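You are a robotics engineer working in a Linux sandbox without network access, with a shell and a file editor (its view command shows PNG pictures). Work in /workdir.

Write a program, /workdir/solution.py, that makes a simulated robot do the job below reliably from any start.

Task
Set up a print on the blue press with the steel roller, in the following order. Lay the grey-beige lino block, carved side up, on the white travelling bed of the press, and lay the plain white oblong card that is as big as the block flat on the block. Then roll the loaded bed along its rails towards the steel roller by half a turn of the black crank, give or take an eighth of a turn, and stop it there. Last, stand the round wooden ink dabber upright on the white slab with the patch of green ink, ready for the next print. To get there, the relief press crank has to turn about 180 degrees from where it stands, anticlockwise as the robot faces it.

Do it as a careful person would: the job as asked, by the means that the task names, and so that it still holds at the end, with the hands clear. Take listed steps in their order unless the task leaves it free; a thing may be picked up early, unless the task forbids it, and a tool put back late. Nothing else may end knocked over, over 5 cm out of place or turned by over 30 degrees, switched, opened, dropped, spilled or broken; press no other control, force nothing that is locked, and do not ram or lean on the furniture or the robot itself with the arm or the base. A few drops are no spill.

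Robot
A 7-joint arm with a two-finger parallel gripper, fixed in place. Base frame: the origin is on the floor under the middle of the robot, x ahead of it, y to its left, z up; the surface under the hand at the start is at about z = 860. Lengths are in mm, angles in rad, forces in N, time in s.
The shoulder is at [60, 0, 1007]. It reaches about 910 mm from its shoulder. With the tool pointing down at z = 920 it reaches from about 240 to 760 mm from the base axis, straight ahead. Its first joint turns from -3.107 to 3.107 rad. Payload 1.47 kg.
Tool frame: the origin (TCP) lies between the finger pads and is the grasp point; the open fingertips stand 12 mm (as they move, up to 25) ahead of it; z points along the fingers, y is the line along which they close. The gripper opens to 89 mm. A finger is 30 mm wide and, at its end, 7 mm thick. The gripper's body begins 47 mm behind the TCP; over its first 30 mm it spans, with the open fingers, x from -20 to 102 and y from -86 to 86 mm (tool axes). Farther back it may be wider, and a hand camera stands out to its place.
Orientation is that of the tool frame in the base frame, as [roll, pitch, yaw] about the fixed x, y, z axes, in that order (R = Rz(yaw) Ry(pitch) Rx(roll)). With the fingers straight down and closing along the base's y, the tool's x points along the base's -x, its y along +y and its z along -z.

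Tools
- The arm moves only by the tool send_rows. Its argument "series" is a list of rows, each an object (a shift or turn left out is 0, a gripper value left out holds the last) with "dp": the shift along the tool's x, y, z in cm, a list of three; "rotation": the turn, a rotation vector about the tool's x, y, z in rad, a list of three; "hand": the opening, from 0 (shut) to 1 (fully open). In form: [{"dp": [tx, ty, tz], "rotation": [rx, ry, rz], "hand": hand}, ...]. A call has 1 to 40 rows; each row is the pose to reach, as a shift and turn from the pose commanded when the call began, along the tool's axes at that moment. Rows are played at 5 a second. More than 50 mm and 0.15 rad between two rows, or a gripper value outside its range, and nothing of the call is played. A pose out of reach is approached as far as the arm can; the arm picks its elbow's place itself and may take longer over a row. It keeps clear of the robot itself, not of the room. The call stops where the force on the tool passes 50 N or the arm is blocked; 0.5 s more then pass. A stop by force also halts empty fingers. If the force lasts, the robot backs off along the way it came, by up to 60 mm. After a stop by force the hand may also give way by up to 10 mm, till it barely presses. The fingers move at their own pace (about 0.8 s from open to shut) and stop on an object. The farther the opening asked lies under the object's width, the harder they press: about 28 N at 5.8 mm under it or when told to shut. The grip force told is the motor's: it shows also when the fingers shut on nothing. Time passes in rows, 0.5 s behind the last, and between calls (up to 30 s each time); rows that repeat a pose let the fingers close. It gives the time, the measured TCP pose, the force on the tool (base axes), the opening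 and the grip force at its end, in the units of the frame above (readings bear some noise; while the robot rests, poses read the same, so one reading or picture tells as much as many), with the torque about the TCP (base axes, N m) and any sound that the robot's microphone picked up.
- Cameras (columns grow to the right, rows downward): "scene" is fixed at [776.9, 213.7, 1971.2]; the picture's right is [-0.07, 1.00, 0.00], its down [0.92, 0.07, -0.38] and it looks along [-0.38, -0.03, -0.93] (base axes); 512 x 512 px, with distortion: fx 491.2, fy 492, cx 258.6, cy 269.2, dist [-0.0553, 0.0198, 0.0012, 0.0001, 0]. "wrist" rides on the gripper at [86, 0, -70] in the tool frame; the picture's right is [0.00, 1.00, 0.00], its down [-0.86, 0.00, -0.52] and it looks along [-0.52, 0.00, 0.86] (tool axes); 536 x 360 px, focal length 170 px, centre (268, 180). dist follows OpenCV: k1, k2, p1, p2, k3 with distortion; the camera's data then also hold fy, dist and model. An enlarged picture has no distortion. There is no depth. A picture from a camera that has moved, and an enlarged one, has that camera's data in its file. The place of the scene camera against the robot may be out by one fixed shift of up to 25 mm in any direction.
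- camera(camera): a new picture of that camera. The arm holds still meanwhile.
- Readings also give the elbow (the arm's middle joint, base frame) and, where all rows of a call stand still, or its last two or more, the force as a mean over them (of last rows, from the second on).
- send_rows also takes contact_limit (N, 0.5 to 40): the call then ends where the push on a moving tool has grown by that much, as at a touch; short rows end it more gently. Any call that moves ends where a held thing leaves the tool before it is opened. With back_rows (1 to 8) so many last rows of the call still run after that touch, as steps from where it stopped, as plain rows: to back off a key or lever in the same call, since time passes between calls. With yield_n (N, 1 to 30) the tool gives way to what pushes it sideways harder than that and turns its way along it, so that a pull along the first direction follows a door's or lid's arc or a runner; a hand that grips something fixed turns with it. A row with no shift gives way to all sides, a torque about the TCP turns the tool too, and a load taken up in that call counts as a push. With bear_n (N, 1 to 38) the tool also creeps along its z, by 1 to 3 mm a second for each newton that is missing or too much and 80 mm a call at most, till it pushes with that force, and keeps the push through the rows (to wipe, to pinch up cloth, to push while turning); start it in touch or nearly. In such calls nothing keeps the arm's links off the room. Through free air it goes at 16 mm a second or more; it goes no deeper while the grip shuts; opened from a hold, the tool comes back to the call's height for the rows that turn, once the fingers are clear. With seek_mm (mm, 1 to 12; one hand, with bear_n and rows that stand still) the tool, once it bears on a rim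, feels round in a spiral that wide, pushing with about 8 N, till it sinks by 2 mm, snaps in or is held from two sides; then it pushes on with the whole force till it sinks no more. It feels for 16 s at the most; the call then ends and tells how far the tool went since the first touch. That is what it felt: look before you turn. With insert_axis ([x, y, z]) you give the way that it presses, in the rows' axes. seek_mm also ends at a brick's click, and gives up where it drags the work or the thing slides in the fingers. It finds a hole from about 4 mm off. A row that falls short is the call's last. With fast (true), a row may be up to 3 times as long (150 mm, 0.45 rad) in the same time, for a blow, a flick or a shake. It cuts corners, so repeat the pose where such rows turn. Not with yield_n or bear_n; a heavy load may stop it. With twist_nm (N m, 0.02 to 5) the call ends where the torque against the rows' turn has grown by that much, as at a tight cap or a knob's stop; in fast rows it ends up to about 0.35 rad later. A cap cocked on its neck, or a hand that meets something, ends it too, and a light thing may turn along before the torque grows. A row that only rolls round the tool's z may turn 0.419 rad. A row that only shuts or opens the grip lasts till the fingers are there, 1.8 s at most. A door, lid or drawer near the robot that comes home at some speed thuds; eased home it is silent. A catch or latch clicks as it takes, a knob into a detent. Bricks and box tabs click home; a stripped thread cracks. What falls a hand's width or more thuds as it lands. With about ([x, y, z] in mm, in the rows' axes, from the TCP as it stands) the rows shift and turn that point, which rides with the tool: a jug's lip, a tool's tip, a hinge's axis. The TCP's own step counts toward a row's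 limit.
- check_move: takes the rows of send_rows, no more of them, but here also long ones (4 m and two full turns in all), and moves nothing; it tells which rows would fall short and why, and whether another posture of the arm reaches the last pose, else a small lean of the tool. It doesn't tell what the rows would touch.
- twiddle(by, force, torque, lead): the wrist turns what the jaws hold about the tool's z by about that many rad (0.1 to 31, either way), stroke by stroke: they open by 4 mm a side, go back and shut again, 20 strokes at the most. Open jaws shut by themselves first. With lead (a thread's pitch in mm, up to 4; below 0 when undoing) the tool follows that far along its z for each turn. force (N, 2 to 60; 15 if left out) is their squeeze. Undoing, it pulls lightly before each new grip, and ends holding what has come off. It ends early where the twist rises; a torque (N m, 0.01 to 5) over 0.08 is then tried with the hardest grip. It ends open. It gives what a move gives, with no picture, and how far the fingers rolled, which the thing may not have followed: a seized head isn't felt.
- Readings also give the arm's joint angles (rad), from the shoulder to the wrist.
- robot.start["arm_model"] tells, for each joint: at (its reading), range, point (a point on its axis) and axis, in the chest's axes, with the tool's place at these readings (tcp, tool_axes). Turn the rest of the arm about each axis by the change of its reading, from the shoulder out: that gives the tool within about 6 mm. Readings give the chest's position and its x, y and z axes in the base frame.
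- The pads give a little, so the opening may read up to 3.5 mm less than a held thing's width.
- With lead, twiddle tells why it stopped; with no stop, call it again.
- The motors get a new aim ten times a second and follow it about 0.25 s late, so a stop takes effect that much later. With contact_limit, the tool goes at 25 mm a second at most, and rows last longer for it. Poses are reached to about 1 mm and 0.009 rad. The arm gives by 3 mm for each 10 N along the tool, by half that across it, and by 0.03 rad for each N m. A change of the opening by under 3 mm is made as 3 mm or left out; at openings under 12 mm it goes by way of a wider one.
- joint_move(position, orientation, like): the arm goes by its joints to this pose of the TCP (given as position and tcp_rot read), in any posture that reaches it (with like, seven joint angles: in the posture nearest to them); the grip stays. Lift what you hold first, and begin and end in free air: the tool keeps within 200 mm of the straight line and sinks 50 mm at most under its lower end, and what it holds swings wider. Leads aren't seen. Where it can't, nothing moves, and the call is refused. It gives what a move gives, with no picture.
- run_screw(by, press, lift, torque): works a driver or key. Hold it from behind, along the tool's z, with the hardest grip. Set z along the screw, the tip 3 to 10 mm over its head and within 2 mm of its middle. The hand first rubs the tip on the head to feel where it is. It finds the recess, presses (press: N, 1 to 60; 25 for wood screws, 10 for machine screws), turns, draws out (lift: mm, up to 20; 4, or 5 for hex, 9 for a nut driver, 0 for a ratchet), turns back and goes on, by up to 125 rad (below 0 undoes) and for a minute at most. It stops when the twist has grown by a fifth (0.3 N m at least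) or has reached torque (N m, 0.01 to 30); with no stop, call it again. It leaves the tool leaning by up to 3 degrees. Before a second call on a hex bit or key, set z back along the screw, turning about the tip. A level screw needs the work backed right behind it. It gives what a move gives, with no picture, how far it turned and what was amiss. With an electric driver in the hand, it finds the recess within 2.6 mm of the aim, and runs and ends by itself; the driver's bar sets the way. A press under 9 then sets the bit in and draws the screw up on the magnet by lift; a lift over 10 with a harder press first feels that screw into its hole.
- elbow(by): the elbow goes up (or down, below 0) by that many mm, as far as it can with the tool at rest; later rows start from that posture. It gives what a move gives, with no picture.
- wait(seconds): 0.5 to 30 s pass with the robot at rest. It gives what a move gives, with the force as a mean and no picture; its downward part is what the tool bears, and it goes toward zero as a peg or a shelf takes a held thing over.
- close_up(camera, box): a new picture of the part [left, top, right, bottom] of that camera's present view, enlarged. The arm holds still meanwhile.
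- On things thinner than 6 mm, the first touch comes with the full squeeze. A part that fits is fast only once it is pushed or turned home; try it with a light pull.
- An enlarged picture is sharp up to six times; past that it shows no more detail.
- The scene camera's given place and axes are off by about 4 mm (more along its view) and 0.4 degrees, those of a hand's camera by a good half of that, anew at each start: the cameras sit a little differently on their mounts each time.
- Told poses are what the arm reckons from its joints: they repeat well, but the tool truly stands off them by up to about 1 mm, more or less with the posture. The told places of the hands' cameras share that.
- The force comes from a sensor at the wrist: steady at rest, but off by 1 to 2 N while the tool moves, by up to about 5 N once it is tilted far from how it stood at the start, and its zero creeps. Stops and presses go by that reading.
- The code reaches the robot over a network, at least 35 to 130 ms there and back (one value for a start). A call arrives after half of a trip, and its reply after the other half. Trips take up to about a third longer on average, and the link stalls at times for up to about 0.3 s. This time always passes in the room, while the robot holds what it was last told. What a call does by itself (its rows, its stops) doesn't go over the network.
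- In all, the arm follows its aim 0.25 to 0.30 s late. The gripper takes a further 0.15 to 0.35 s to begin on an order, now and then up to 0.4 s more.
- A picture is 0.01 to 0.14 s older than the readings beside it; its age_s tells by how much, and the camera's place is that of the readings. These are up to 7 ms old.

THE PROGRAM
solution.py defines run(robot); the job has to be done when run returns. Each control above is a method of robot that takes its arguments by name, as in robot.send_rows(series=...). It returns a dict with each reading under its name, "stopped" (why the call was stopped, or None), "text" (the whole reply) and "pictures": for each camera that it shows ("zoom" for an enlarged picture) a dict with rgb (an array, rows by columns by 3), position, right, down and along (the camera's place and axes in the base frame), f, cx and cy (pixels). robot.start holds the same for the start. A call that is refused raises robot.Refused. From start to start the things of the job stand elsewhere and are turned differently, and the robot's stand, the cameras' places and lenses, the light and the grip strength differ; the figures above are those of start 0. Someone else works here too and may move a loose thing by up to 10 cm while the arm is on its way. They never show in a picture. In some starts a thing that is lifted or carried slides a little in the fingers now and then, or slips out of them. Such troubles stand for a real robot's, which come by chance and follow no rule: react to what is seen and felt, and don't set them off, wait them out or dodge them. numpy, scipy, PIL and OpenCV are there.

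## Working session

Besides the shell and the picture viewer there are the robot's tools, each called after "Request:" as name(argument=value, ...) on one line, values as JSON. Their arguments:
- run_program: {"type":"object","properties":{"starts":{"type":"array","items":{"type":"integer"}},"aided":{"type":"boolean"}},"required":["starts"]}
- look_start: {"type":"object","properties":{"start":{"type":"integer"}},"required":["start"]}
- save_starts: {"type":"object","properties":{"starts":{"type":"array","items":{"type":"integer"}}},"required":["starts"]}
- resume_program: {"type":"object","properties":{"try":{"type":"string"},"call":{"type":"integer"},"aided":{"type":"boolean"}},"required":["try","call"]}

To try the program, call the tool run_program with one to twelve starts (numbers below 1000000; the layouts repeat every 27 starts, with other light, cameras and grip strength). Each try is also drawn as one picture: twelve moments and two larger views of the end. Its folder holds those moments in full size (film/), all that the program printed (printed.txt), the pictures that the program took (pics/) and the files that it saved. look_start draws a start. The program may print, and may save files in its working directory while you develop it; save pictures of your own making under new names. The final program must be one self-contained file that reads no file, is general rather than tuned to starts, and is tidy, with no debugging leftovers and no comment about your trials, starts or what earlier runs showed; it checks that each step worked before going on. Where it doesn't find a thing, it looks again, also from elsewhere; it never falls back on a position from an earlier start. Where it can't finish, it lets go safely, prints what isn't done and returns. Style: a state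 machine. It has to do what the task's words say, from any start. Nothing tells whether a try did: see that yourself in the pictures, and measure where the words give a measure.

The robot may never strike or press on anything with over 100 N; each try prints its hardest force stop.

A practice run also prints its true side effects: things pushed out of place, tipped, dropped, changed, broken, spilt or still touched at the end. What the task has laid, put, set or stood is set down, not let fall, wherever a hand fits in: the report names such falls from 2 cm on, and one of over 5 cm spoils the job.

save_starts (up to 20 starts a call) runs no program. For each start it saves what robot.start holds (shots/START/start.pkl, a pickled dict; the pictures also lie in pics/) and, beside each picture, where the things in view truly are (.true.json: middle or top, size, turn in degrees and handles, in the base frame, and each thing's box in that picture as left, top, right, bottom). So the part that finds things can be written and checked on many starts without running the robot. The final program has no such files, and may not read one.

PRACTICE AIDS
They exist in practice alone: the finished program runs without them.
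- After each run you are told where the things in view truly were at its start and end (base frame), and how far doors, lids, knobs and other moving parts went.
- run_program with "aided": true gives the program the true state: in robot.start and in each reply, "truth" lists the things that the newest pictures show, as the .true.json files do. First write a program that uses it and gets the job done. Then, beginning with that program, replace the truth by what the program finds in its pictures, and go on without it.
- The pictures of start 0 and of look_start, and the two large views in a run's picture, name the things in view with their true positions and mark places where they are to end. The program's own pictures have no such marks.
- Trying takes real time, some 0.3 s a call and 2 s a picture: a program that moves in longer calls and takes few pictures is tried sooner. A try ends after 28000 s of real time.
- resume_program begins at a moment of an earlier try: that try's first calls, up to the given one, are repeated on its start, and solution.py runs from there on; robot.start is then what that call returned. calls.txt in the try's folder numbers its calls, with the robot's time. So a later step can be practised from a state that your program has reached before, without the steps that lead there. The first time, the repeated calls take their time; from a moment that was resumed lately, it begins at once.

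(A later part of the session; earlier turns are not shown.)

Request:
run_program(starts=[5055,5056,5057,5058,5059,5060,5061,5062,5063,5064,5065,5066])

```text
start 5055: the program ran to its end; ended at 302 s after 173 calls; force stops 0; side effects: none; picture: runs/084_start5055/film.png
truly, at the start (base frame, mm): lino block middle [467.0, -45.0, 863.0], turned 25.0 degrees; relief press bed top top [578.0, 299.0, 946.0], turned -45.0 degrees; printing card middle [396.0, 71.0, 860.0], turned -44.0 degrees; relief press crank middle [687.0, 178.0, 984.0], turned to 0.0 degrees (shut 0.0, open 667.0); ink dabber middle [392.0, 244.0, 907.0], turned -81.0 degrees; ink slab middle [780.0, -207.0, 864.0], turned 71.0 degrees
truly, at the end (base frame, mm): lino block middle [639.0, 240.0, 949.0], turned -46.0 degrees; relief press bed top top [641.0, 236.0, 946.0], turned -45.0 degrees; printing card middle [638.0, 238.0, 953.0], turned -47.0 degrees; relief press crank middle [687.0, 178.0, 976.0], turned to 183.3 degrees (shut 0.0, open 667.0); ink dabber middle [780.0, -207.0, 915.0], turned -93.0 degrees; ink slab middle [780.0, -207.0, 864.0], turned 71.0 degrees; cosmos blossom middle [813.0, -361.0, 862.0], turned 45.0 degrees; flower press screw middle [969.0, -290.0, 1033.0], turned to 0.0 degrees (shut 0.0, open 1440.0); cosmos blossom middle [863.0, -410.0, 862.0], turned 45.0 degrees; flower press platen middle [969.0, -290.0, 926.0], slid to 0.0 (shut 0.0, open 33.0)
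truly, parts that move: relief press crank turns from 0 (shut) to 667 (open) degrees: 0 at the start, 0 to 183.3 on the way, 183.3 at the end; relief press bed slides from 0 (shut) to 326 (open) mm: 0 at the start, 0 to 89.6 on the way, 89.6 at the end; tenth drying rack leaf turns from 0 (shut) to 40 (open) degrees: -0 at the start, -0 to -0 on the way, -0 at the end; ninth drying rack leaf turns from 0 (shut) to 40 (open) degrees: -0 at the start, -0 to -0 on the way, -0 at the end; eighth drying rack leaf turns from 0 (shut) to 40 (open) degrees: -0 at the start, -0 to -0 on the way, -0 at the end; lino drawer slides from 0 (shut) to 416 (open) mm: 0 at the start, 0 to 0 on the way, 0 at the end; seventh drying rack leaf turns from 0 (shut) to 40 (open) degrees: -0 at the start, -0 to -0 on the way, -0 at the end; card drawer slides from 0 (shut) to 416 (open) mm: 0 at the start, 0 to 0 on the way, 0 at the end
Done: the block and the card lie on the bed, the crank is turned and the dabber stands on the ink.
{}

start 5056: the program ran to its end; ended at 352 s after 206 calls; force stops 0; side effects: none; picture: runs/084_start5056/film.png
truly, at the start (base frame, mm): lino block middle [457.0, -66.0, 863.0], turned -49.0 degrees; relief press bed top top [578.0, 299.0, 946.0], turned -45.0 degrees; printing card middle [396.0, 71.0, 860.0], turned -44.0 degrees; relief press crank middle [687.0, 178.0, 984.0], turned to 0.0 degrees (shut 0.0, open 667.0); ink dabber middle [373.0, 269.0, 907.0], turned -50.0 degrees; ink slab middle [759.0, -140.0, 864.0], turned -130.0 degrees
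truly, at the end (base frame, mm): lino block middle [638.0, 242.0, 949.0], turned -45.0 degrees; relief press bed top top [639.0, 237.0, 946.0], turned -45.0 degrees; printing card middle [638.0, 240.0, 953.0], turned -45.0 degrees; relief press crank middle [687.0, 178.0, 976.0], turned to 177.9 degrees (shut 0.0, open 667.0); ink dabber middle [760.0, -140.0, 915.0], turned -56.0 degrees; ink slab middle [759.0, -140.0, 864.0], turned -130.0 degrees; cosmos blossom middle [813.0, -361.0, 862.0], turned 45.0 degrees; flower press screw middle [969.0, -290.0, 1033.0], turned to 0.0 degrees (shut 0.0, open 1440.0)
truly, parts that move: relief press crank turns from 0 (shut) to 667 (open) degrees: 0 at the start, 0 to 177.9 on the way, 177.9 at the end; relief press bed slides from 0 (shut) to 326 (open) mm: 0 at the start, 0 to 87 on the way, 87 at the end; lino drawer slides from 0 (shut) to 416 (open) mm: 0 at the start, 0 to 0 on the way, 0 at the end; tenth drying rack leaf turns from 0 (shut) to 40 (open) degrees: -0 at the start, -0 to -0 on the way, -0 at the end; ninth drying rack leaf turns from 0 (shut) to 40 (open) degrees: -0 at the start, -0 to -0 on the way, -0 at the end; eighth drying rack leaf turns from 0 (shut) to 40 (open) degrees: -0 at the start, -0 to -0 on the way, -0 at the end; card drawer slides from 0 (shut) to 416 (open) mm: 0 at the start, 0 to 0 on the way, 0 at the end; flower press screw turns from 0 (shut) to 1440 (open) degrees: 0 at the start, 0 to 0 on the way, 0 at the end
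Done: the block and the card lie on the bed, the crank is turned and the dabber stands on the ink.
{'slide_1': 3}

start 5057: the program ran to its end; ended at 391 s after 228 calls; force stops 0; side effects: none; picture: runs/084_start5057/film.png
truly, at the start (base frame, mm): lino block middle [652.0, 54.0, 863.0], turned -16.0 degrees; relief press bed top top [684.0, 405.0, 946.0], turned -45.0 degrees; printing card middle [502.0, 177.0, 860.0], turned -44.0 degrees; relief press crank middle [793.0, 284.0, 984.0], turned to 0.0 degrees (shut 0.0, open 667.0); ink dabber middle [374.0, 241.0, 907.0], turned -81.0 degrees; ink slab middle [850.0, -75.0, 864.0], turned 82.0 degrees
truly, at the end (base frame, mm): lino block middle [745.0, 348.0, 949.0], turned -45.0 degrees; relief press bed top top [747.0, 342.0, 946.0], turned -45.0 degrees; printing card middle [745.0, 346.0, 953.0], turned -45.0 degrees; relief press crank middle [793.0, 284.0, 976.0], turned to 183.5 degrees (shut 0.0, open 667.0); ink dabber middle [850.0, -76.0, 915.0], turned -88.0 degrees; ink slab middle [850.0, -75.0, 864.0], turned 82.0 degrees; cosmos blossom middle [919.0, -255.0, 862.0], turned 45.0 degrees
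truly, parts that move: relief press crank turns from 0 (shut) to 667 (open) degrees: 0 at the start, 0 to 183.5 on the way, 183.5 at the end; relief press bed slides from 0 (shut) to 326 (open) mm: 0 at the start, 0 to 89.7 on the way, 89.7 at the end; tenth drying rack leaf turns from 0 (shut) to 40 (open) degrees: -0 at the start, -0 to -0 on the way, -0 at the end; ninth drying rack leaf turns from 0 (shut) to 40 (open) degrees: -0 at the start, -0 to -0 on the way, -0 at the end; eighth drying rack leaf turns from 0 (shut) to 40 (open) degrees: -0 at the start, -0 to -0 on the way, -0 at the end; lino drawer slides from 0 (shut) to 416 (open) mm: 0 at the start, 0 to 0 on the way, 0 at the end; card drawer slides from 0 (shut) to 416 (open) mm: 0 at the start, 0 to 0 on the way, 0 at the end; seventh drying rack leaf turns from 0 (shut) to 40 (open) degrees: -0 at the start, -0 to -0 on the way, -0 at the end
Done: the block and the card lie on the bed, the crank is turned and the dabber stands on the ink.
{'slide_1': 2, 'move_d3': 2}

start 5058: the program ran to its end; ended at 482 s after 290 calls; force stops 0; side effects: none; picture: runs/084_start5058/film.png
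truly, at the start (base frame, mm): lino block middle [624.0, 0.0, 863.0], turned 5.0 degrees; relief press bed top top [613.0, 405.0, 946.0], turned -45.0 degrees; printing card middle [431.0, 177.0, 860.0], turned -44.0 degrees; relief press crank middle [722.0, 284.0, 984.0], turned to 0.0 degrees (shut 0.0, open 667.0); ink dabber middle [380.0, 344.0, 907.0], turned -47.0 degrees; ink slab middle [724.0, -143.0, 864.0], turned -157.0 degrees
truly, at the end (base frame, mm): relief press bed top top [674.0, 344.0, 946.0], turned -45.0 degrees; printing card middle [672.0, 347.0, 953.0], turned -46.0 degrees; relief press crank middle [722.0, 284.0, 976.0], turned to 176.9 degrees (shut 0.0, open 667.0); ink dabber middle [726.0, -145.0, 915.0], turned -76.0 degrees; ink slab middle [724.0, -143.0, 864.0], turned -157.0 degrees; cosmos blossom middle [848.0, -255.0, 862.0], turned 45.0 degrees; flower press screw middle [1004.0, -184.0, 1033.0], turned to 0.0 degrees (shut 0.0, open 1440.0); cosmos blossom middle [898.0, -304.0, 862.0], turned 45.0 degrees
truly, parts that move: relief press crank turns from 0 (shut) to 667 (open) degrees: 0 at the start, 0 to 176.9 on the way, 176.9 at the end; relief press bed slides from 0 (shut) to 326 (open) mm: 0 at the start, 0 to 86.5 on the way, 86.5 at the end; tenth drying rack leaf turns from 0 (shut) to 40 (open) degrees: -0 at the start, -0 to -0 on the way, -0 at the end; ninth drying rack leaf turns from 0 (shut) to 40 (open) degrees: -0 at the start, -0 to -0 on the way, -0 at the end; eighth drying rack leaf turns from 0 (shut) to 40 (open) degrees: -0 at the start, -0 to -0 on the way, -0 at the end; lino drawer slides from 0 (shut) to 416 (open) mm: 0 at the start, 0 to 0 on the way, 0 at the end; seventh drying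 rack leaf turns from 0 (shut) to 40 (open) degrees: -0 at the start, -0 to -0 on the way, -0 at the end; flower press platen slides from 0 (shut) to 33 (open) mm: 0 at the start, 0 to 0 on the way, 0 at the end
Done: the block and the card lie on the bed, the crank is turned and the dabber stands on the ink.
{'slide_0': 2, 'slide_1': 3, 'square1': 2, 'move_d3': 2}

start 5059: the program ran to its end; ended at 316 s after 188 calls; force stops 0; side effects: none; picture: runs/084_start5059/film.png
truly, at the start (base frame, mm): lino block middle [516.0, 144.0, 863.0], turned 41.0 degrees; relief press bed top top [578.0, 440.0, 946.0], turned -45.0 degrees; printing card middle [396.0, 212.0, 860.0], turned -44.0 degrees; relief press crank middle [687.0, 319.0, 984.0], turned to 0.0 degrees (shut 0.0, open 667.0); ink dabber middle [261.0, 340.0, 907.0], turned -156.0 degrees; ink slab middle [721.0, -1.0, 864.0], turned -176.0 degrees
truly, at the end (base frame, mm): lino block middle [638.0, 382.0, 949.0], turned -45.0 degrees; relief press bed top top [640.0, 378.0, 946.0], turned -45.0 degrees; printing card middle [639.0, 380.0, 953.0], turned -46.0 degrees; relief press crank middle [687.0, 319.0, 976.0], turned to 180.8 degrees (shut 0.0, open 667.0); ink dabber middle [721.0, -2.0, 915.0], turned -152.0 degrees; ink slab middle [721.0, -1.0, 864.0], turned -176.0 degrees; cosmos blossom middle [813.0, -219.0, 862.0], turned 45.0 degrees; flower press screw middle [969.0, -149.0, 1033.0], turned to 0.0 degrees (shut 0.0, open 1440.0); cosmos blossom middle [863.0, -269.0, 862.0], turned 45.0 degrees; flower press platen middle [969.0, -149.0, 926.0], slid to 0.0 (shut 0.0, open 33.0)
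truly, parts that move: relief press crank turns from 0 (shut) to 667 (open) degrees: 0 at the start, 0 to 180.8 on the way, 180.8 at the end; relief press bed slides from 0 (shut) to 326 (open) mm: 0 at the start, 0 to 88.4 on the way, 88.4 at the end; lino drawer slides from 0 (shut) to 416 (open) mm: 0 at the start, 0 to 0 on the way, 0 at the end; ninth drying rack leaf turns from 0 (shut) to 40 (open) degrees: -0 at the start, -0 to -0 on the way, -0 at the end; eighth drying rack leaf turns from 0 (shut) to 40 (open) degrees: -0 at the start, -0 to -0 on the way, -0 at the end; tenth drying rack leaf turns from 0 (shut) to 40 (open) degrees: -0 at the start, -0 to -0 on the way, -0 at the end; card drawer slides from 0 (shut) to 416 (open) mm: 0 at the start, 0 to 0 on the way, 0 at the end; flower press platen slides from 0 (shut) to 33 (open) mm: 0 at the start, 0 to 0 on the way, 0 at the end
Done: the block and the card lie on the bed, the crank is turned and the dabber stands on the ink.
{'slide_1': 2}

start 5060: the program ran to its end; ended at 339 s after 202 calls; force stops 0; side effects: none; picture: runs/084_start5060/film.png
truly, at the start (base frame, mm): lino block middle [638.0, 35.0, 863.0], turned 160.0 degrees; relief press bed top top [684.0, 334.0, 946.0], turned -45.0 degrees; printing card middle [502.0, 106.0, 860.0], turned -44.0 degrees; relief press crank middle [793.0, 213.0, 984.0], turned to 0.0 degrees (shut 0.0, open 667.0); ink dabber middle [540.0, 194.0, 907.0], turned 34.0 degrees; ink slab middle [730.0, -175.0, 864.0], turned 140.0 degrees
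truly, at the end (base frame, mm): lino block middle [741.0, 279.0, 949.0], turned 134.0 degrees; relief press bed top top [744.0, 275.0, 946.0], turned -45.0 degrees; printing card middle [740.0, 279.0, 953.0], turned -46.0 degrees; relief press crank middle [793.0, 213.0, 976.0], turned to 172.9 degrees (shut 0.0, open 667.0); ink dabber middle [727.0, -172.0, 915.0], turned 27.0 degrees; ink slab middle [730.0, -175.0, 864.0], turned 140.0 degrees
truly, parts that move: relief press crank turns from 0 (shut) to 667 (open) degrees: 0 at the start, 0 to 173 on the way, 172.9 at the end; relief press bed slides from 0 (shut) to 326 (open) mm: 0 at the start, 0 to 84.5 on the way, 84.5 at the end; tenth drying rack leaf turns from 0 (shut) to 40 (open) degrees: -0 at the start, -0 to -0 on the way, -0 at the end; ninth drying rack leaf turns from 0 (shut) to 40 (open) degrees: -0 at the start, -0 to -0 on the way, -0 at the end; eighth drying rack leaf turns from 0 (shut) to 40 (open) degrees: -0 at the start, -0 to -0 on the way, -0 at the end; seventh drying rack leaf turns from 0 (shut) to 40 (open) degrees: -0 at the start, -0 to -0 on the way, -0 at the end; lino drawer slides from 0 (shut) to 416 (open) mm: 0 at the start, 0 to 0 on the way, 0 at the end; card drawer slides from 0 (shut) to 416 (open) mm: 0 at the start, 0 to 0 on the way, 0 at the end
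Done: the block and the card lie on the bed, the crank is turned and the dabber stands on the ink.
{'slide_0': 2, 'slide_1': 2}

start 5061: the program ran to its end; ended at 323 s after 189 calls; force stops 0; side effects: none; picture: runs/084_start5061/film.png
truly, at the start (base frame, mm): lino block middle [618.0, 52.0, 863.0], turned -9.0 degrees; relief press bed top top [684.0, 405.0, 946.0], turned -45.0 degrees; printing card middle [502.0, 177.0, 860.0], turned -44.0 degrees; relief press crank middle [793.0, 284.0, 984.0], turned to 0.0 degrees (shut 0.0, open 667.0); ink dabber middle [575.0, 226.0, 907.0], turned -84.0 degrees; ink slab middle [738.0, -92.0, 864.0], turned 4.0 degrees
truly, at the end (base frame, mm): lino block middle [742.0, 349.0, 949.0], turned -46.0 degrees; relief press bed top top [745.0, 344.0, 946.0], turned -45.0 degrees; printing card middle [739.0, 350.0, 953.0], turned -45.0 degrees; relief press crank middle [793.0, 284.0, 976.0], turned to 177.6 degrees (shut 0.0, open 667.0); ink dabber middle [736.0, -91.0, 915.0], turned -87.0 degrees; ink slab middle [738.0, -92.0, 864.0], turned 4.0 degrees; cosmos blossom middle [919.0, -255.0, 862.0], turned 45.0 degrees
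truly, parts that move: relief press crank turns from 0 (shut) to 667 (open) degrees: 0 at the start, 0 to 177.6 on the way, 177.6 at the end; relief press bed slides from 0 (shut) to 326 (open) mm: 0 at the start, 0 to 86.8 on the way, 86.8 at the end; tenth drying rack leaf turns from 0 (shut) to 40 (open) degrees: -0 at the start, -0 to -0 on the way, -0 at the end; ninth drying rack leaf turns from 0 (shut) to 40 (open) degrees: -0 at the start, -0 to -0 on the way, -0 at the end; eighth drying rack leaf turns from 0 (shut) to 40 (open) degrees: -0 at the start, -0 to -0 on the way, -0 at the end; lino drawer slides from 0 (shut) to 416 (open) mm: 0 at the start, 0 to 0 on the way, 0 at the end; seventh drying rack leaf turns from 0 (shut) to 40 (open) degrees: -0 at the start, -0 to -0 on the way, -0 at the end; flower press platen slides from 0 (shut) to 33 (open) mm: 0 at the start, 0 to 0 on the way, 0 at the end
Done: the block and the card lie on the bed, the crank is turned and the dabber stands on the ink.
{'slide_1': 2}

start 5062: the program ran to its end; ended at 394 s after 218 calls; force stops 0; side effects: none; picture: runs/084_start5062/film.png
truly, at the start (base frame, mm): lino block middle [491.0, 171.0, 863.0], turned -107.0 degrees; relief press bed top top [507.0, 440.0, 946.0], turned -45.0 degrees; printing card middle [325.0, 212.0, 860.0], turned -44.0 degrees; relief press crank middle [616.0, 319.0, 984.0], turned to 0.0 degrees (shut 0.0, open 667.0); ink dabber middle [203.0, 340.0, 907.0], turned 149.0 degrees; ink slab middle [523.0, -48.0, 864.0], turned 139.0 degrees
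truly, at the end (base frame, mm): lino block middle [568.0, 384.0, 949.0], turned -46.0 degrees; relief press bed top top [568.0, 379.0, 946.0], turned -45.0 degrees; printing card middle [569.0, 382.0, 953.0], turned -46.0 degrees; relief press crank middle [616.0, 319.0, 976.0], turned to 176.6 degrees (shut 0.0, open 667.0); ink dabber middle [524.0, -48.0, 915.0], turned 148.0 degrees; ink slab middle [523.0, -48.0, 864.0], turned 139.0 degrees; cosmos blossom middle [742.0, -219.0, 862.0], turned 45.0 degrees; flower press screw middle [898.0, -149.0, 1033.0], turned to 0.0 degrees (shut 0.0, open 1440.0); cosmos blossom middle [792.0, -269.0, 862.0], turned 45.0 degrees; flower press platen middle [898.0, -149.0, 926.0], slid to 0.0 (shut 0.0, open 33.0)
truly, parts that move: relief press crank turns from 0 (shut) to 667 (open) degrees: 0 at the start, 0 to 176.6 on the way, 176.6 at the end; relief press bed slides from 0 (shut) to 326 (open) mm: 0 at the start, 0 to 86.3 on the way, 86.3 at the end; lino drawer slides from 0 (shut) to 416 (open) mm: 0 at the start, 0 to 0 on the way, 0 at the end; tenth drying rack leaf turns from 0 (shut) to 40 (open) degrees: -0 at the start, -0 to -0 on the way, -0 at the end; ninth drying rack leaf turns from 0 (shut) to 40 (open) degrees: -0 at the start, -0 to -0 on the way, -0 at the end; eighth drying rack leaf turns from 0 (shut) to 40 (open) degrees: -0 at the start, -0 to -0 on the way, -0 at the end; seventh drying rack leaf turns from 0 (shut) to 40 (open) degrees: -0 at the start, -0 to -0 on the way, -0 at the end; flower press platen slides from 0 (shut) to 33 (open) mm: 0 at the start, 0 to 0 on the way, 0 at the end
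Done: the block and the card lie on the bed, the crank is turned and the dabber stands on the ink.
{'slide_0': 3, 'slide_1': 2}

start 5063: the program ran to its end; ended at 365 s after 220 calls; force stops 0; side effects: none; picture: runs/084_start5063/film.png
truly, at the start (base frame, mm): lino block middle [458.0, 276.0, 863.0], turned 16.0 degrees; relief press bed top top [507.0, 582.0, 946.0], turned -45.0 degrees; printing card middle [325.0, 353.0, 860.0], turned -44.0 degrees; relief press crank middle [616.0, 461.0, 984.0], turned to 0.0 degrees (shut 0.0, open 667.0); ink dabber middle [217.0, 407.0, 907.0], turned -104.0 degrees; ink slab middle [551.0, 77.0, 864.0], turned 46.0 degrees
truly, at the end (base frame, mm): lino block middle [563.0, 522.0, 949.0], turned -46.0 degrees; relief press bed top top [568.0, 520.0, 946.0], turned -45.0 degrees; printing card middle [561.0, 520.0, 953.0], turned -45.0 degrees; relief press crank middle [616.0, 461.0, 976.0], turned to 177.5 degrees (shut 0.0, open 667.0); ink dabber middle [551.0, 78.0, 915.0], turned -125.0 degrees; ink slab middle [551.0, 77.0, 864.0], turned 46.0 degrees; flower press screw middle [898.0, -7.0, 1033.0], turned to 0.0 degrees (shut 0.0, open 1440.0); cosmos blossom middle [742.0, -78.0, 862.0], turned 45.0 degrees; cosmos blossom middle [792.0, -127.0, 862.0], turned 45.0 degrees; flower press platen middle [898.0, -7.0, 926.0], slid to 0.0 (shut 0.0, open 33.0)
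truly, parts that move: relief press crank turns from 0 (shut) to 667 (open) degrees: 0 at the start, 0 to 177.5 on the way, 177.5 at the end; relief press bed slides from 0 (shut) to 326 (open) mm: 0 at the start, 0 to 86.7 on the way, 86.7 at the end; tenth drying rack leaf turns from 0 (shut) to 40 (open) degrees: -0 at the start, -0 to -0 on the way, -0 at the end; ninth drying rack leaf turns from 0 (shut) to 40 (open) degrees: -0 at the start, -0 to -0 on the way, -0 at the end; lino drawer slides from 0 (shut) to 416 (open) mm: 0 at the start, 0 to 0 on the way, 0 at the end; flower press platen slides from 0 (shut) to 33 (open) mm: 0 at the start, 0 to 0 on the way, 0 at the end; flower press screw turns from 0 (shut) to 1440 (open) degrees: 0 at the start, 0 to 0 on the way, 0 at the end; eighth drying rack leaf turns from 0 (shut) to 40 (open) degrees: -0 at the start, -0 to -0 on the way, -0 at the end
Done: the block and the card lie on the bed, the crank is turned and the dabber stands on the ink.
{'slide_0': 2, 'slide_1': 3}

start 5064: the program ran to its end; ended at 406 s after 234 calls; force stops 0; side effects: none; picture: runs/084_start5064/film.png
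truly, at the start (base frame, mm): lino block middle [434.0, -294.0, 863.0], turned -95.0 degrees; relief press bed top top [670.0, -97.0, 946.0], turned -90.0 degrees; printing card middle [380.0, -130.0, 860.0], turned -89.0 degrees; relief press crank middle [662.0, -260.0, 984.0], turned to 0.0 degrees (shut 0.0, open 667.0); ink dabber middle [495.0, -106.0, 907.0], turned 19.0 degrees; ink slab middle [372.0, -468.0, 864.0], turned 174.0 degrees; relief press bed middle [670.0, -97.0, 940.0], slid to 0.0 (shut 0.0, open 326.0)
truly, at the end (base frame, mm): lino block middle [672.0, -179.0, 949.0], turned -91.0 degrees; relief press bed top top [670.0, -185.0, 946.0], turned -90.0 degrees; printing card middle [672.0, -176.0, 953.0], turned -91.0 degrees; relief press crank middle [662.0, -260.0, 976.0], turned to 180.9 degrees (shut 0.0, open 667.0); ink dabber middle [380.0, -471.0, 915.0], turned 8.0 degrees; ink slab middle [372.0, -468.0, 864.0], turned 174.0 degrees; cosmos blossom middle [370.0, -730.0, 862.0], turned 0.0 degrees; flower press screw middle [530.0, -790.0, 1033.0], turned to 0.0 degrees (shut 0.0, open 1440.0); cosmos blossom middle [370.0, -800.0, 862.0], turned 0.0 degrees; flower press platen middle [530.0, -790.0, 926.0], slid to 0.0 (shut 0.0, open 33.0)
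truly, parts that move: relief press crank turns from 0 (shut) to 667 (open) degrees: 0 at the start, 0 to 180.9 on the way, 180.9 at the end; relief press bed slides from 0 (shut) to 326 (open) mm: 0 at the start, 0 to 88.4 on the way, 88.4 at the end; tenth drying rack leaf turns from 0 (shut) to 40 (open) degrees: -0 at the start, -0 to -0 on the way, -0 at the end; ninth drying rack leaf turns from 0 (shut) to 40 (open) degrees: -0 at the start, -0 to -0 on the way, -0 at the end; eighth drying rack leaf turns from 0 (shut) to 40 (open) degrees: -0 at the start, -0 to -0 on the way, -0 at the end; lino drawer slides from 0 (shut) to 416 (open) mm: 0 at the start, 0 to 0 on the way, 0 at the end; seventh drying rack leaf turns from 0 (shut) to 40 (open) degrees: -0 at the start, -0 to -0 on the way, -0 at the end; card drawer slides from 0 (shut) to 416 (open) mm: 0 at the start, 0 to 0 on the way, 0 at the end
Done: the block and the card lie on the bed, the crank is turned and the dabber stands on the ink.
{'slide_1': 4, 'turn_c2': 2}

start 5065: the program ran to its end; ended at 324 s after 191 calls; force stops 0; side effects: none; picture: runs/084_start5065/film.png
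truly, at the start (base frame, mm): lino block middle [372.0, 422.0, 863.0], turned 12.0 degrees; relief press bed top top [147.0, 670.0, 946.0], turned 0.0 degrees; printing card middle [180.0, 380.0, 860.0], turned 1.0 degrees; relief press crank middle [310.0, 662.0, 984.0], turned to 0.0 degrees (shut 0.0, open 667.0); ink dabber middle [59.0, 530.0, 907.0], turned -18.0 degrees; ink slab middle [558.0, 398.0, 864.0], turned 80.0 degrees; relief press bed middle [147.0, 670.0, 940.0], slid to 0.0 (shut 0.0, open 326.0)
truly, at the end (base frame, mm): lino block middle [230.0, 672.0, 949.0], turned -1.0 degrees; relief press bed top top [234.0, 670.0, 946.0], turned 0.0 degrees; printing card middle [233.0, 670.0, 953.0], turned -2.0 degrees; relief press crank middle [310.0, 662.0, 976.0], turned to 177.6 degrees (shut 0.0, open 667.0); ink dabber middle [558.0, 399.0, 915.0], turned -27.0 degrees; ink slab middle [558.0, 398.0, 864.0], turned 80.0 degrees; cosmos blossom middle [780.0, 370.0, 862.0], turned 90.0 degrees; cosmos blossom middle [850.0, 370.0, 862.0], turned 90.0 degrees
truly, parts that move: relief press crank turns from 0 (shut) to 667 (open) degrees: 0 at the start, 0 to 177.6 on the way, 177.6 at the end; relief press bed slides from 0 (shut) to 326 (open) mm: 0 at the start, 0 to 86.8 on the way, 86.8 at the end; tenth drying rack leaf turns from 0 (shut) to 40 (open) degrees: -0 at the start, -0 to -0 on the way, -0 at the end; ninth drying rack leaf turns from 0 (shut) to 40 (open) degrees: -0 at the start, -0 to -0 on the way, -0 at the end; eighth drying rack leaf turns from 0 (shut) to 40 (open) degrees: -0 at the start, -0 to -0 on the way, -0 at the end; lino drawer slides from 0 (shut) to 416 (open) mm: 0 at the start, 0 to 0 on the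 way, 0 at the end; seventh drying rack leaf turns from 0 (shut) to 40 (open) degrees: -0 at the start, -0 to -0 on the way, -0 at the end; flower press platen slides from 0 (shut) to 33 (open) mm: 0 at the start, 0 to 0 on the way, 0 at the end
Done: the block and the card lie on the bed, the crank is turned and the dabber stands on the ink.
{'slide_1': 2}

start 5066: the program ran to its end; ended at 342 s after 206 calls; force stops 0; side effects: none; picture: runs/084_start5066/film.png
truly, at the start (base frame, mm): lino block middle [586.0, 33.0, 863.0], turned -142.0 degrees; relief press bed top top [613.0, 405.0, 946.0], turned -45.0 degrees; printing card middle [431.0, 177.0, 860.0], turned -44.0 degrees; relief press crank middle [722.0, 284.0, 984.0], turned to 0.0 degrees (shut 0.0, open 667.0); ink dabber middle [413.0, 385.0, 907.0], turned -24.0 degrees; ink slab middle [692.0, -81.0, 864.0], turned 125.0 degrees
truly, at the end (base frame, mm): lino block middle [672.0, 348.0, 949.0], turned 134.0 degrees; relief press bed top top [675.0, 343.0, 946.0], turned -45.0 degrees; printing card middle [672.0, 346.0, 953.0], turned -47.0 degrees; relief press crank middle [722.0, 284.0, 976.0], turned to 178.7 degrees (shut 0.0, open 667.0); ink dabber middle [691.0, -81.0, 915.0], turned -26.0 degrees; ink slab middle [692.0, -81.0, 864.0], turned 125.0 degrees; cosmos blossom middle [848.0, -255.0, 862.0], turned 45.0 degrees; flower press screw middle [1004.0, -184.0, 1033.0], turned to 0.0 degrees (shut 0.0, open 1440.0)
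truly, parts that move: relief press crank turns from 0 (shut) to 667 (open) degrees: 0 at the start, 0 to 178.7 on the way, 178.7 at the end; relief press bed slides from 0 (shut) to 326 (open) mm: 0 at the start, 0 to 87.3 on the way, 87.3 at the end; lino drawer slides from 0 (shut) to 416 (open) mm: 0 at the start, 0 to 0 on the way, 0 at the end; tenth drying rack leaf turns from 0 (shut) to 40 (open) degrees: -0 at the start, -0 to -0 on the way, -0 at the end; ninth drying rack leaf turns from 0 (shut) to 40 (open) degrees: -0 at the start, -0 to -0 on the way, -0 at the end; eighth drying rack leaf turns from 0 (shut) to 40 (open) degrees: -0 at the start, -0 to -0 on the way, -0 at the end; flower press screw turns from 0 (shut) to 1440 (open) degrees: 0 at the start, 0 to 0 on the way, 0 at the end; flower press platen slides from 0 (shut) to 33 (open) mm: 0 at the start, 0 to 0 on the way, 0 at the end
Done: the block and the card lie on the bed, the crank is turned and the dabber stands on the ink.
{'slide_0': 2, 'slide_1': 2}
```

```bash
cd /workdir && sed -n '/lay_sheet (step 1/,$p' runs/084_start5058/log.txt | grep -v approach | cut -c1-150; echo ======; sed -n '/find_dabber/,$p' runs/084_start5057/log.txt | grep -v approach | cut -c1-150; echo =====; sed -n '/check_sheet (step 0/,/lay_sheet/p' runs/084_start5064/log.txt | cut -c1-150; grep -c MOVED runs/084*/log.txt | tr '\n' ' '
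```

```text
-> lay_sheet (step 1, t=215)
   grip 0 0.8 23.4
   feel True 1.5
  bed True card [-166.8   28.6   -2.5] z952 | block [-167.     2.8   -0.5] z946
-> check_sheet (step 1, t=255)
-> square_sheet (step 1, t=255)
   feel True -0.8
  bed True card [-166.8   11.    -1.3] z952 | block [-167.     1.3   -1.3] z946
-> check_sheet (step 1, t=288)
-> square_sheet (step 1, t=288)
   feel True -0.9
  bed True card [-167.3    0.9   -1.4] z952 | block [-167.     1.3   -1.4] z946
-> check_sheet (step 1, t=316)
-> find_crank (step 2, t=316)
  crank -0 bed -162.6 
-> turn_crank (step 2, t=321)
   grip 20 23.2 16.4
   grip 44 44.1 0.0
-> find_crank (step 2, t=344)
  crank 176 bed -76.5 
-> find_dabber (step 3, t=353)
  bench True slab [ 304.2 -307.3   68.3] z860 edge -378.2 up True
  bench True dabber [-284.  -208.2    0. ] z860 edge -378.2 up True
  dabber [-284.  -208.2    0. ] z860
-> move_dabber (step 3, t=364)
   grip 0 27.0 25.3
   feel True 8.5
   grip 60 59.7 0.0
-> find_dabber (step 3, t=392)
  bench True slab [ 304.  -307.    68.2] z860 edge -378.2 up True
   inspect True 0 true tNone
  dabber [ 268. -313.    0.] z868
-> move_dabber (step 3, t=422)
   grip 0 27.0 26.4
   feel True 26.4
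   grip 60 60.0 0.1
-> find_dabber (step 3, t=446)
  bench True slab [ 303.8 -307.3   68.3] z860 edge -378.1 up True
   inspect True 0 true tNone
  dabber [ 306.8 -307.3    0. ] z868
-> finish (step 4, t=476)
Done: the block and the card lie on the bed, the crank is turned and the dabber stands on the ink.
======
-> find_dabber (step 3, t=247)
  bench True slab [ 293.6 -222.6  -52.9] z860 edge -378.7 up True
  bench True dabber [-267.  -332.7    0. ] z860 edge -378.7 up True
  dabber [-267.  -332.7    0. ] z860
-> move_dabber (step 3, t=260)
   grip 0 26.4 26.3
   feel True 8.1
   grip 60 59.6 0.1
-> find_dabber (step 3, t=288)
  bench True slab [ 293.3 -222.4  -52.9] z860 edge -379.0 up True
   inspect True 0 true tNone
  dabber [ 260.3 -232.4    0. ] z868
-> move_dabber (step 3, t=322)
   grip 0 26.8 25.8
   feel True -0.7
   grip 60 60.1 0.0
-> find_dabber (step 3, t=349)
  bench True slab [ 293.6 -222.6  -52.9] z860 edge -379.3 up True
   inspect True 0 true tNone
  dabber [ 294.6 -222.6    0. ] z868
-> finish (step 4, t=384)
Done: the block and the card lie on the bed, the crank is turned and the dabber stands on the ink.
=====
-> check_sheet (step 0, t=119)
  bench True card [-130.2 -289.3    0.6] z860 edge -378.3 up True
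-> slide_sheet (step 1, t=125)
   approach 16/84 q [ 0.  -0.8 -0.6  2.8 -0.1  0.9  1.9]
   feel True -0.3
  MOVED card [-130.2 -289.3    0.6] z860
  bench True card [ -83.3 -311.8    1.3] z860 edge -378.4 up True
-> slide_sheet (step 1, t=150)
   approach 0/84 q [ 0.1 -0.6 -0.4  2.6 -0.2  1.1  1.5]
   feel True 0.1
  bench True card [  36.  -310.5    0.8] z860 edge -378.5 up True
-> slide_sheet (step 1, t=178)
   approach 20/84 q [-0.1 -0.3 -0.7  2.6  0.1  0.6 -1. ]
   feel True -0.4
  bench True card [  41.4 -346.4   10.5] z860 edge -378.5 up True
-> slide_sheet (step 1, t=201)
   approach 18/84 q [-0.2 -0.3 -0.7  2.5  0.1  0.8 -1.1]
   feel True -0.4
  bench True card [  46.1 -362.2   15.3] z860 edge -378.5 up True
-> lay_sheet (step 1, t=225)
runs/084_start5055/log.txt:0 runs/084_start5056/log.txt:1 runs/084_start5057/log.txt:0 runs/084_start5058/log.txt:1 runs/084_start5059/log.txt:0 runs/084_start5060/log.txt:1 runs/084_start5061/log.txt:0 runs/084_start5062/log.txt:0 runs/084_start5063/log.txt:0 runs/084_start5064/log.txt:1 runs/084_start5065/log.txt:1 runs/084_start5066/log.txt:1 
```

View /workdir/runs/084_start5058/film.png

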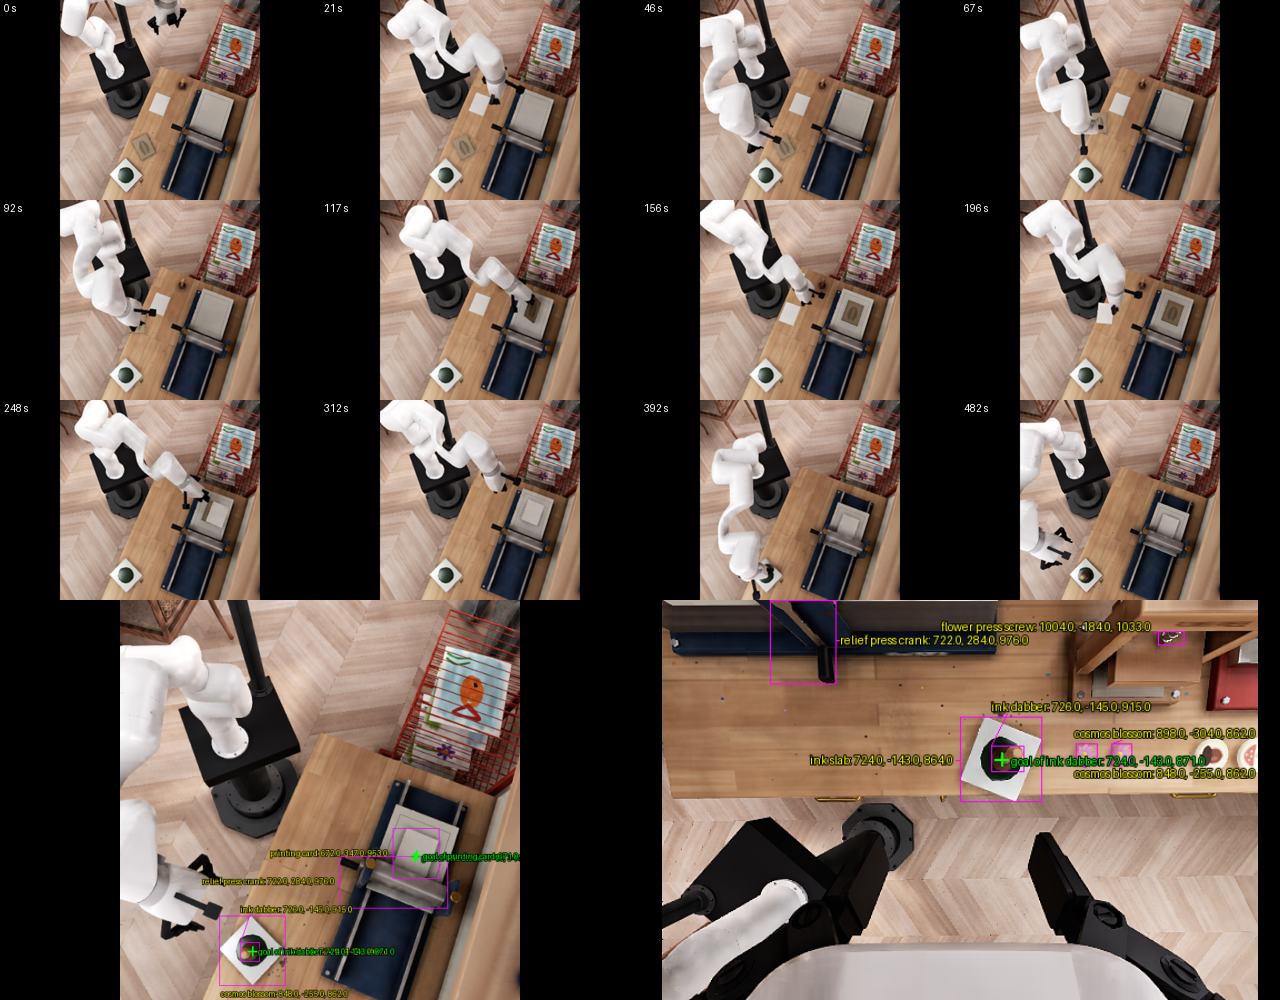

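```bash
cd /workdir && bash tmp/final.sh && grep -nE "open\(|pickle|truth|aided|import " solution.py; grep -n "print(" solution.py; grep -n "#" solution.py | grep -iE "start|trial|run |try |tried|earlier|debug|todo"; md5sum solution.py; cp solution.py tmp/sol_final_v11.py
```

```text
unused ['_', '__init__']
2102 lines 
9:from collections import Counter, namedtuple
10:from itertools import product
12:import cv2
13:import numpy as np
14:from scipy.interpolate import RegularGridInterpolator
15:from scipy.ndimage import gaussian_filter1d
16:from scipy.spatial.transform import Rotation
1340:                    print(f"{state.__name__}: {trouble}")
1346:                print(f"The hand could not be drawn back: {trouble}")
1347:            print(f"Not finished ({reason}): " + "; ".join(STEPS[self.step:]) + ".")
1917:        print("Done: the block and the card lie on the bed, the crank is turned and the dabber stands on the ink.")
441:            if not stopped or z < expected + 2.5 or z > start.p[2] - 1.5:      # an early touch is felt twice
707:        rim = outline(start, SHEET_HALF, BENCH_Z - 25)      # what the sheet lies on already doesn't stop it
743:            on_the_way = room[:, 1:].min(1) - np.minimum(room[:, 0], 0)      # an overlap at the start may be left
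fc06b4b121abc7ee64b0a24818b91da1  solution.py
```

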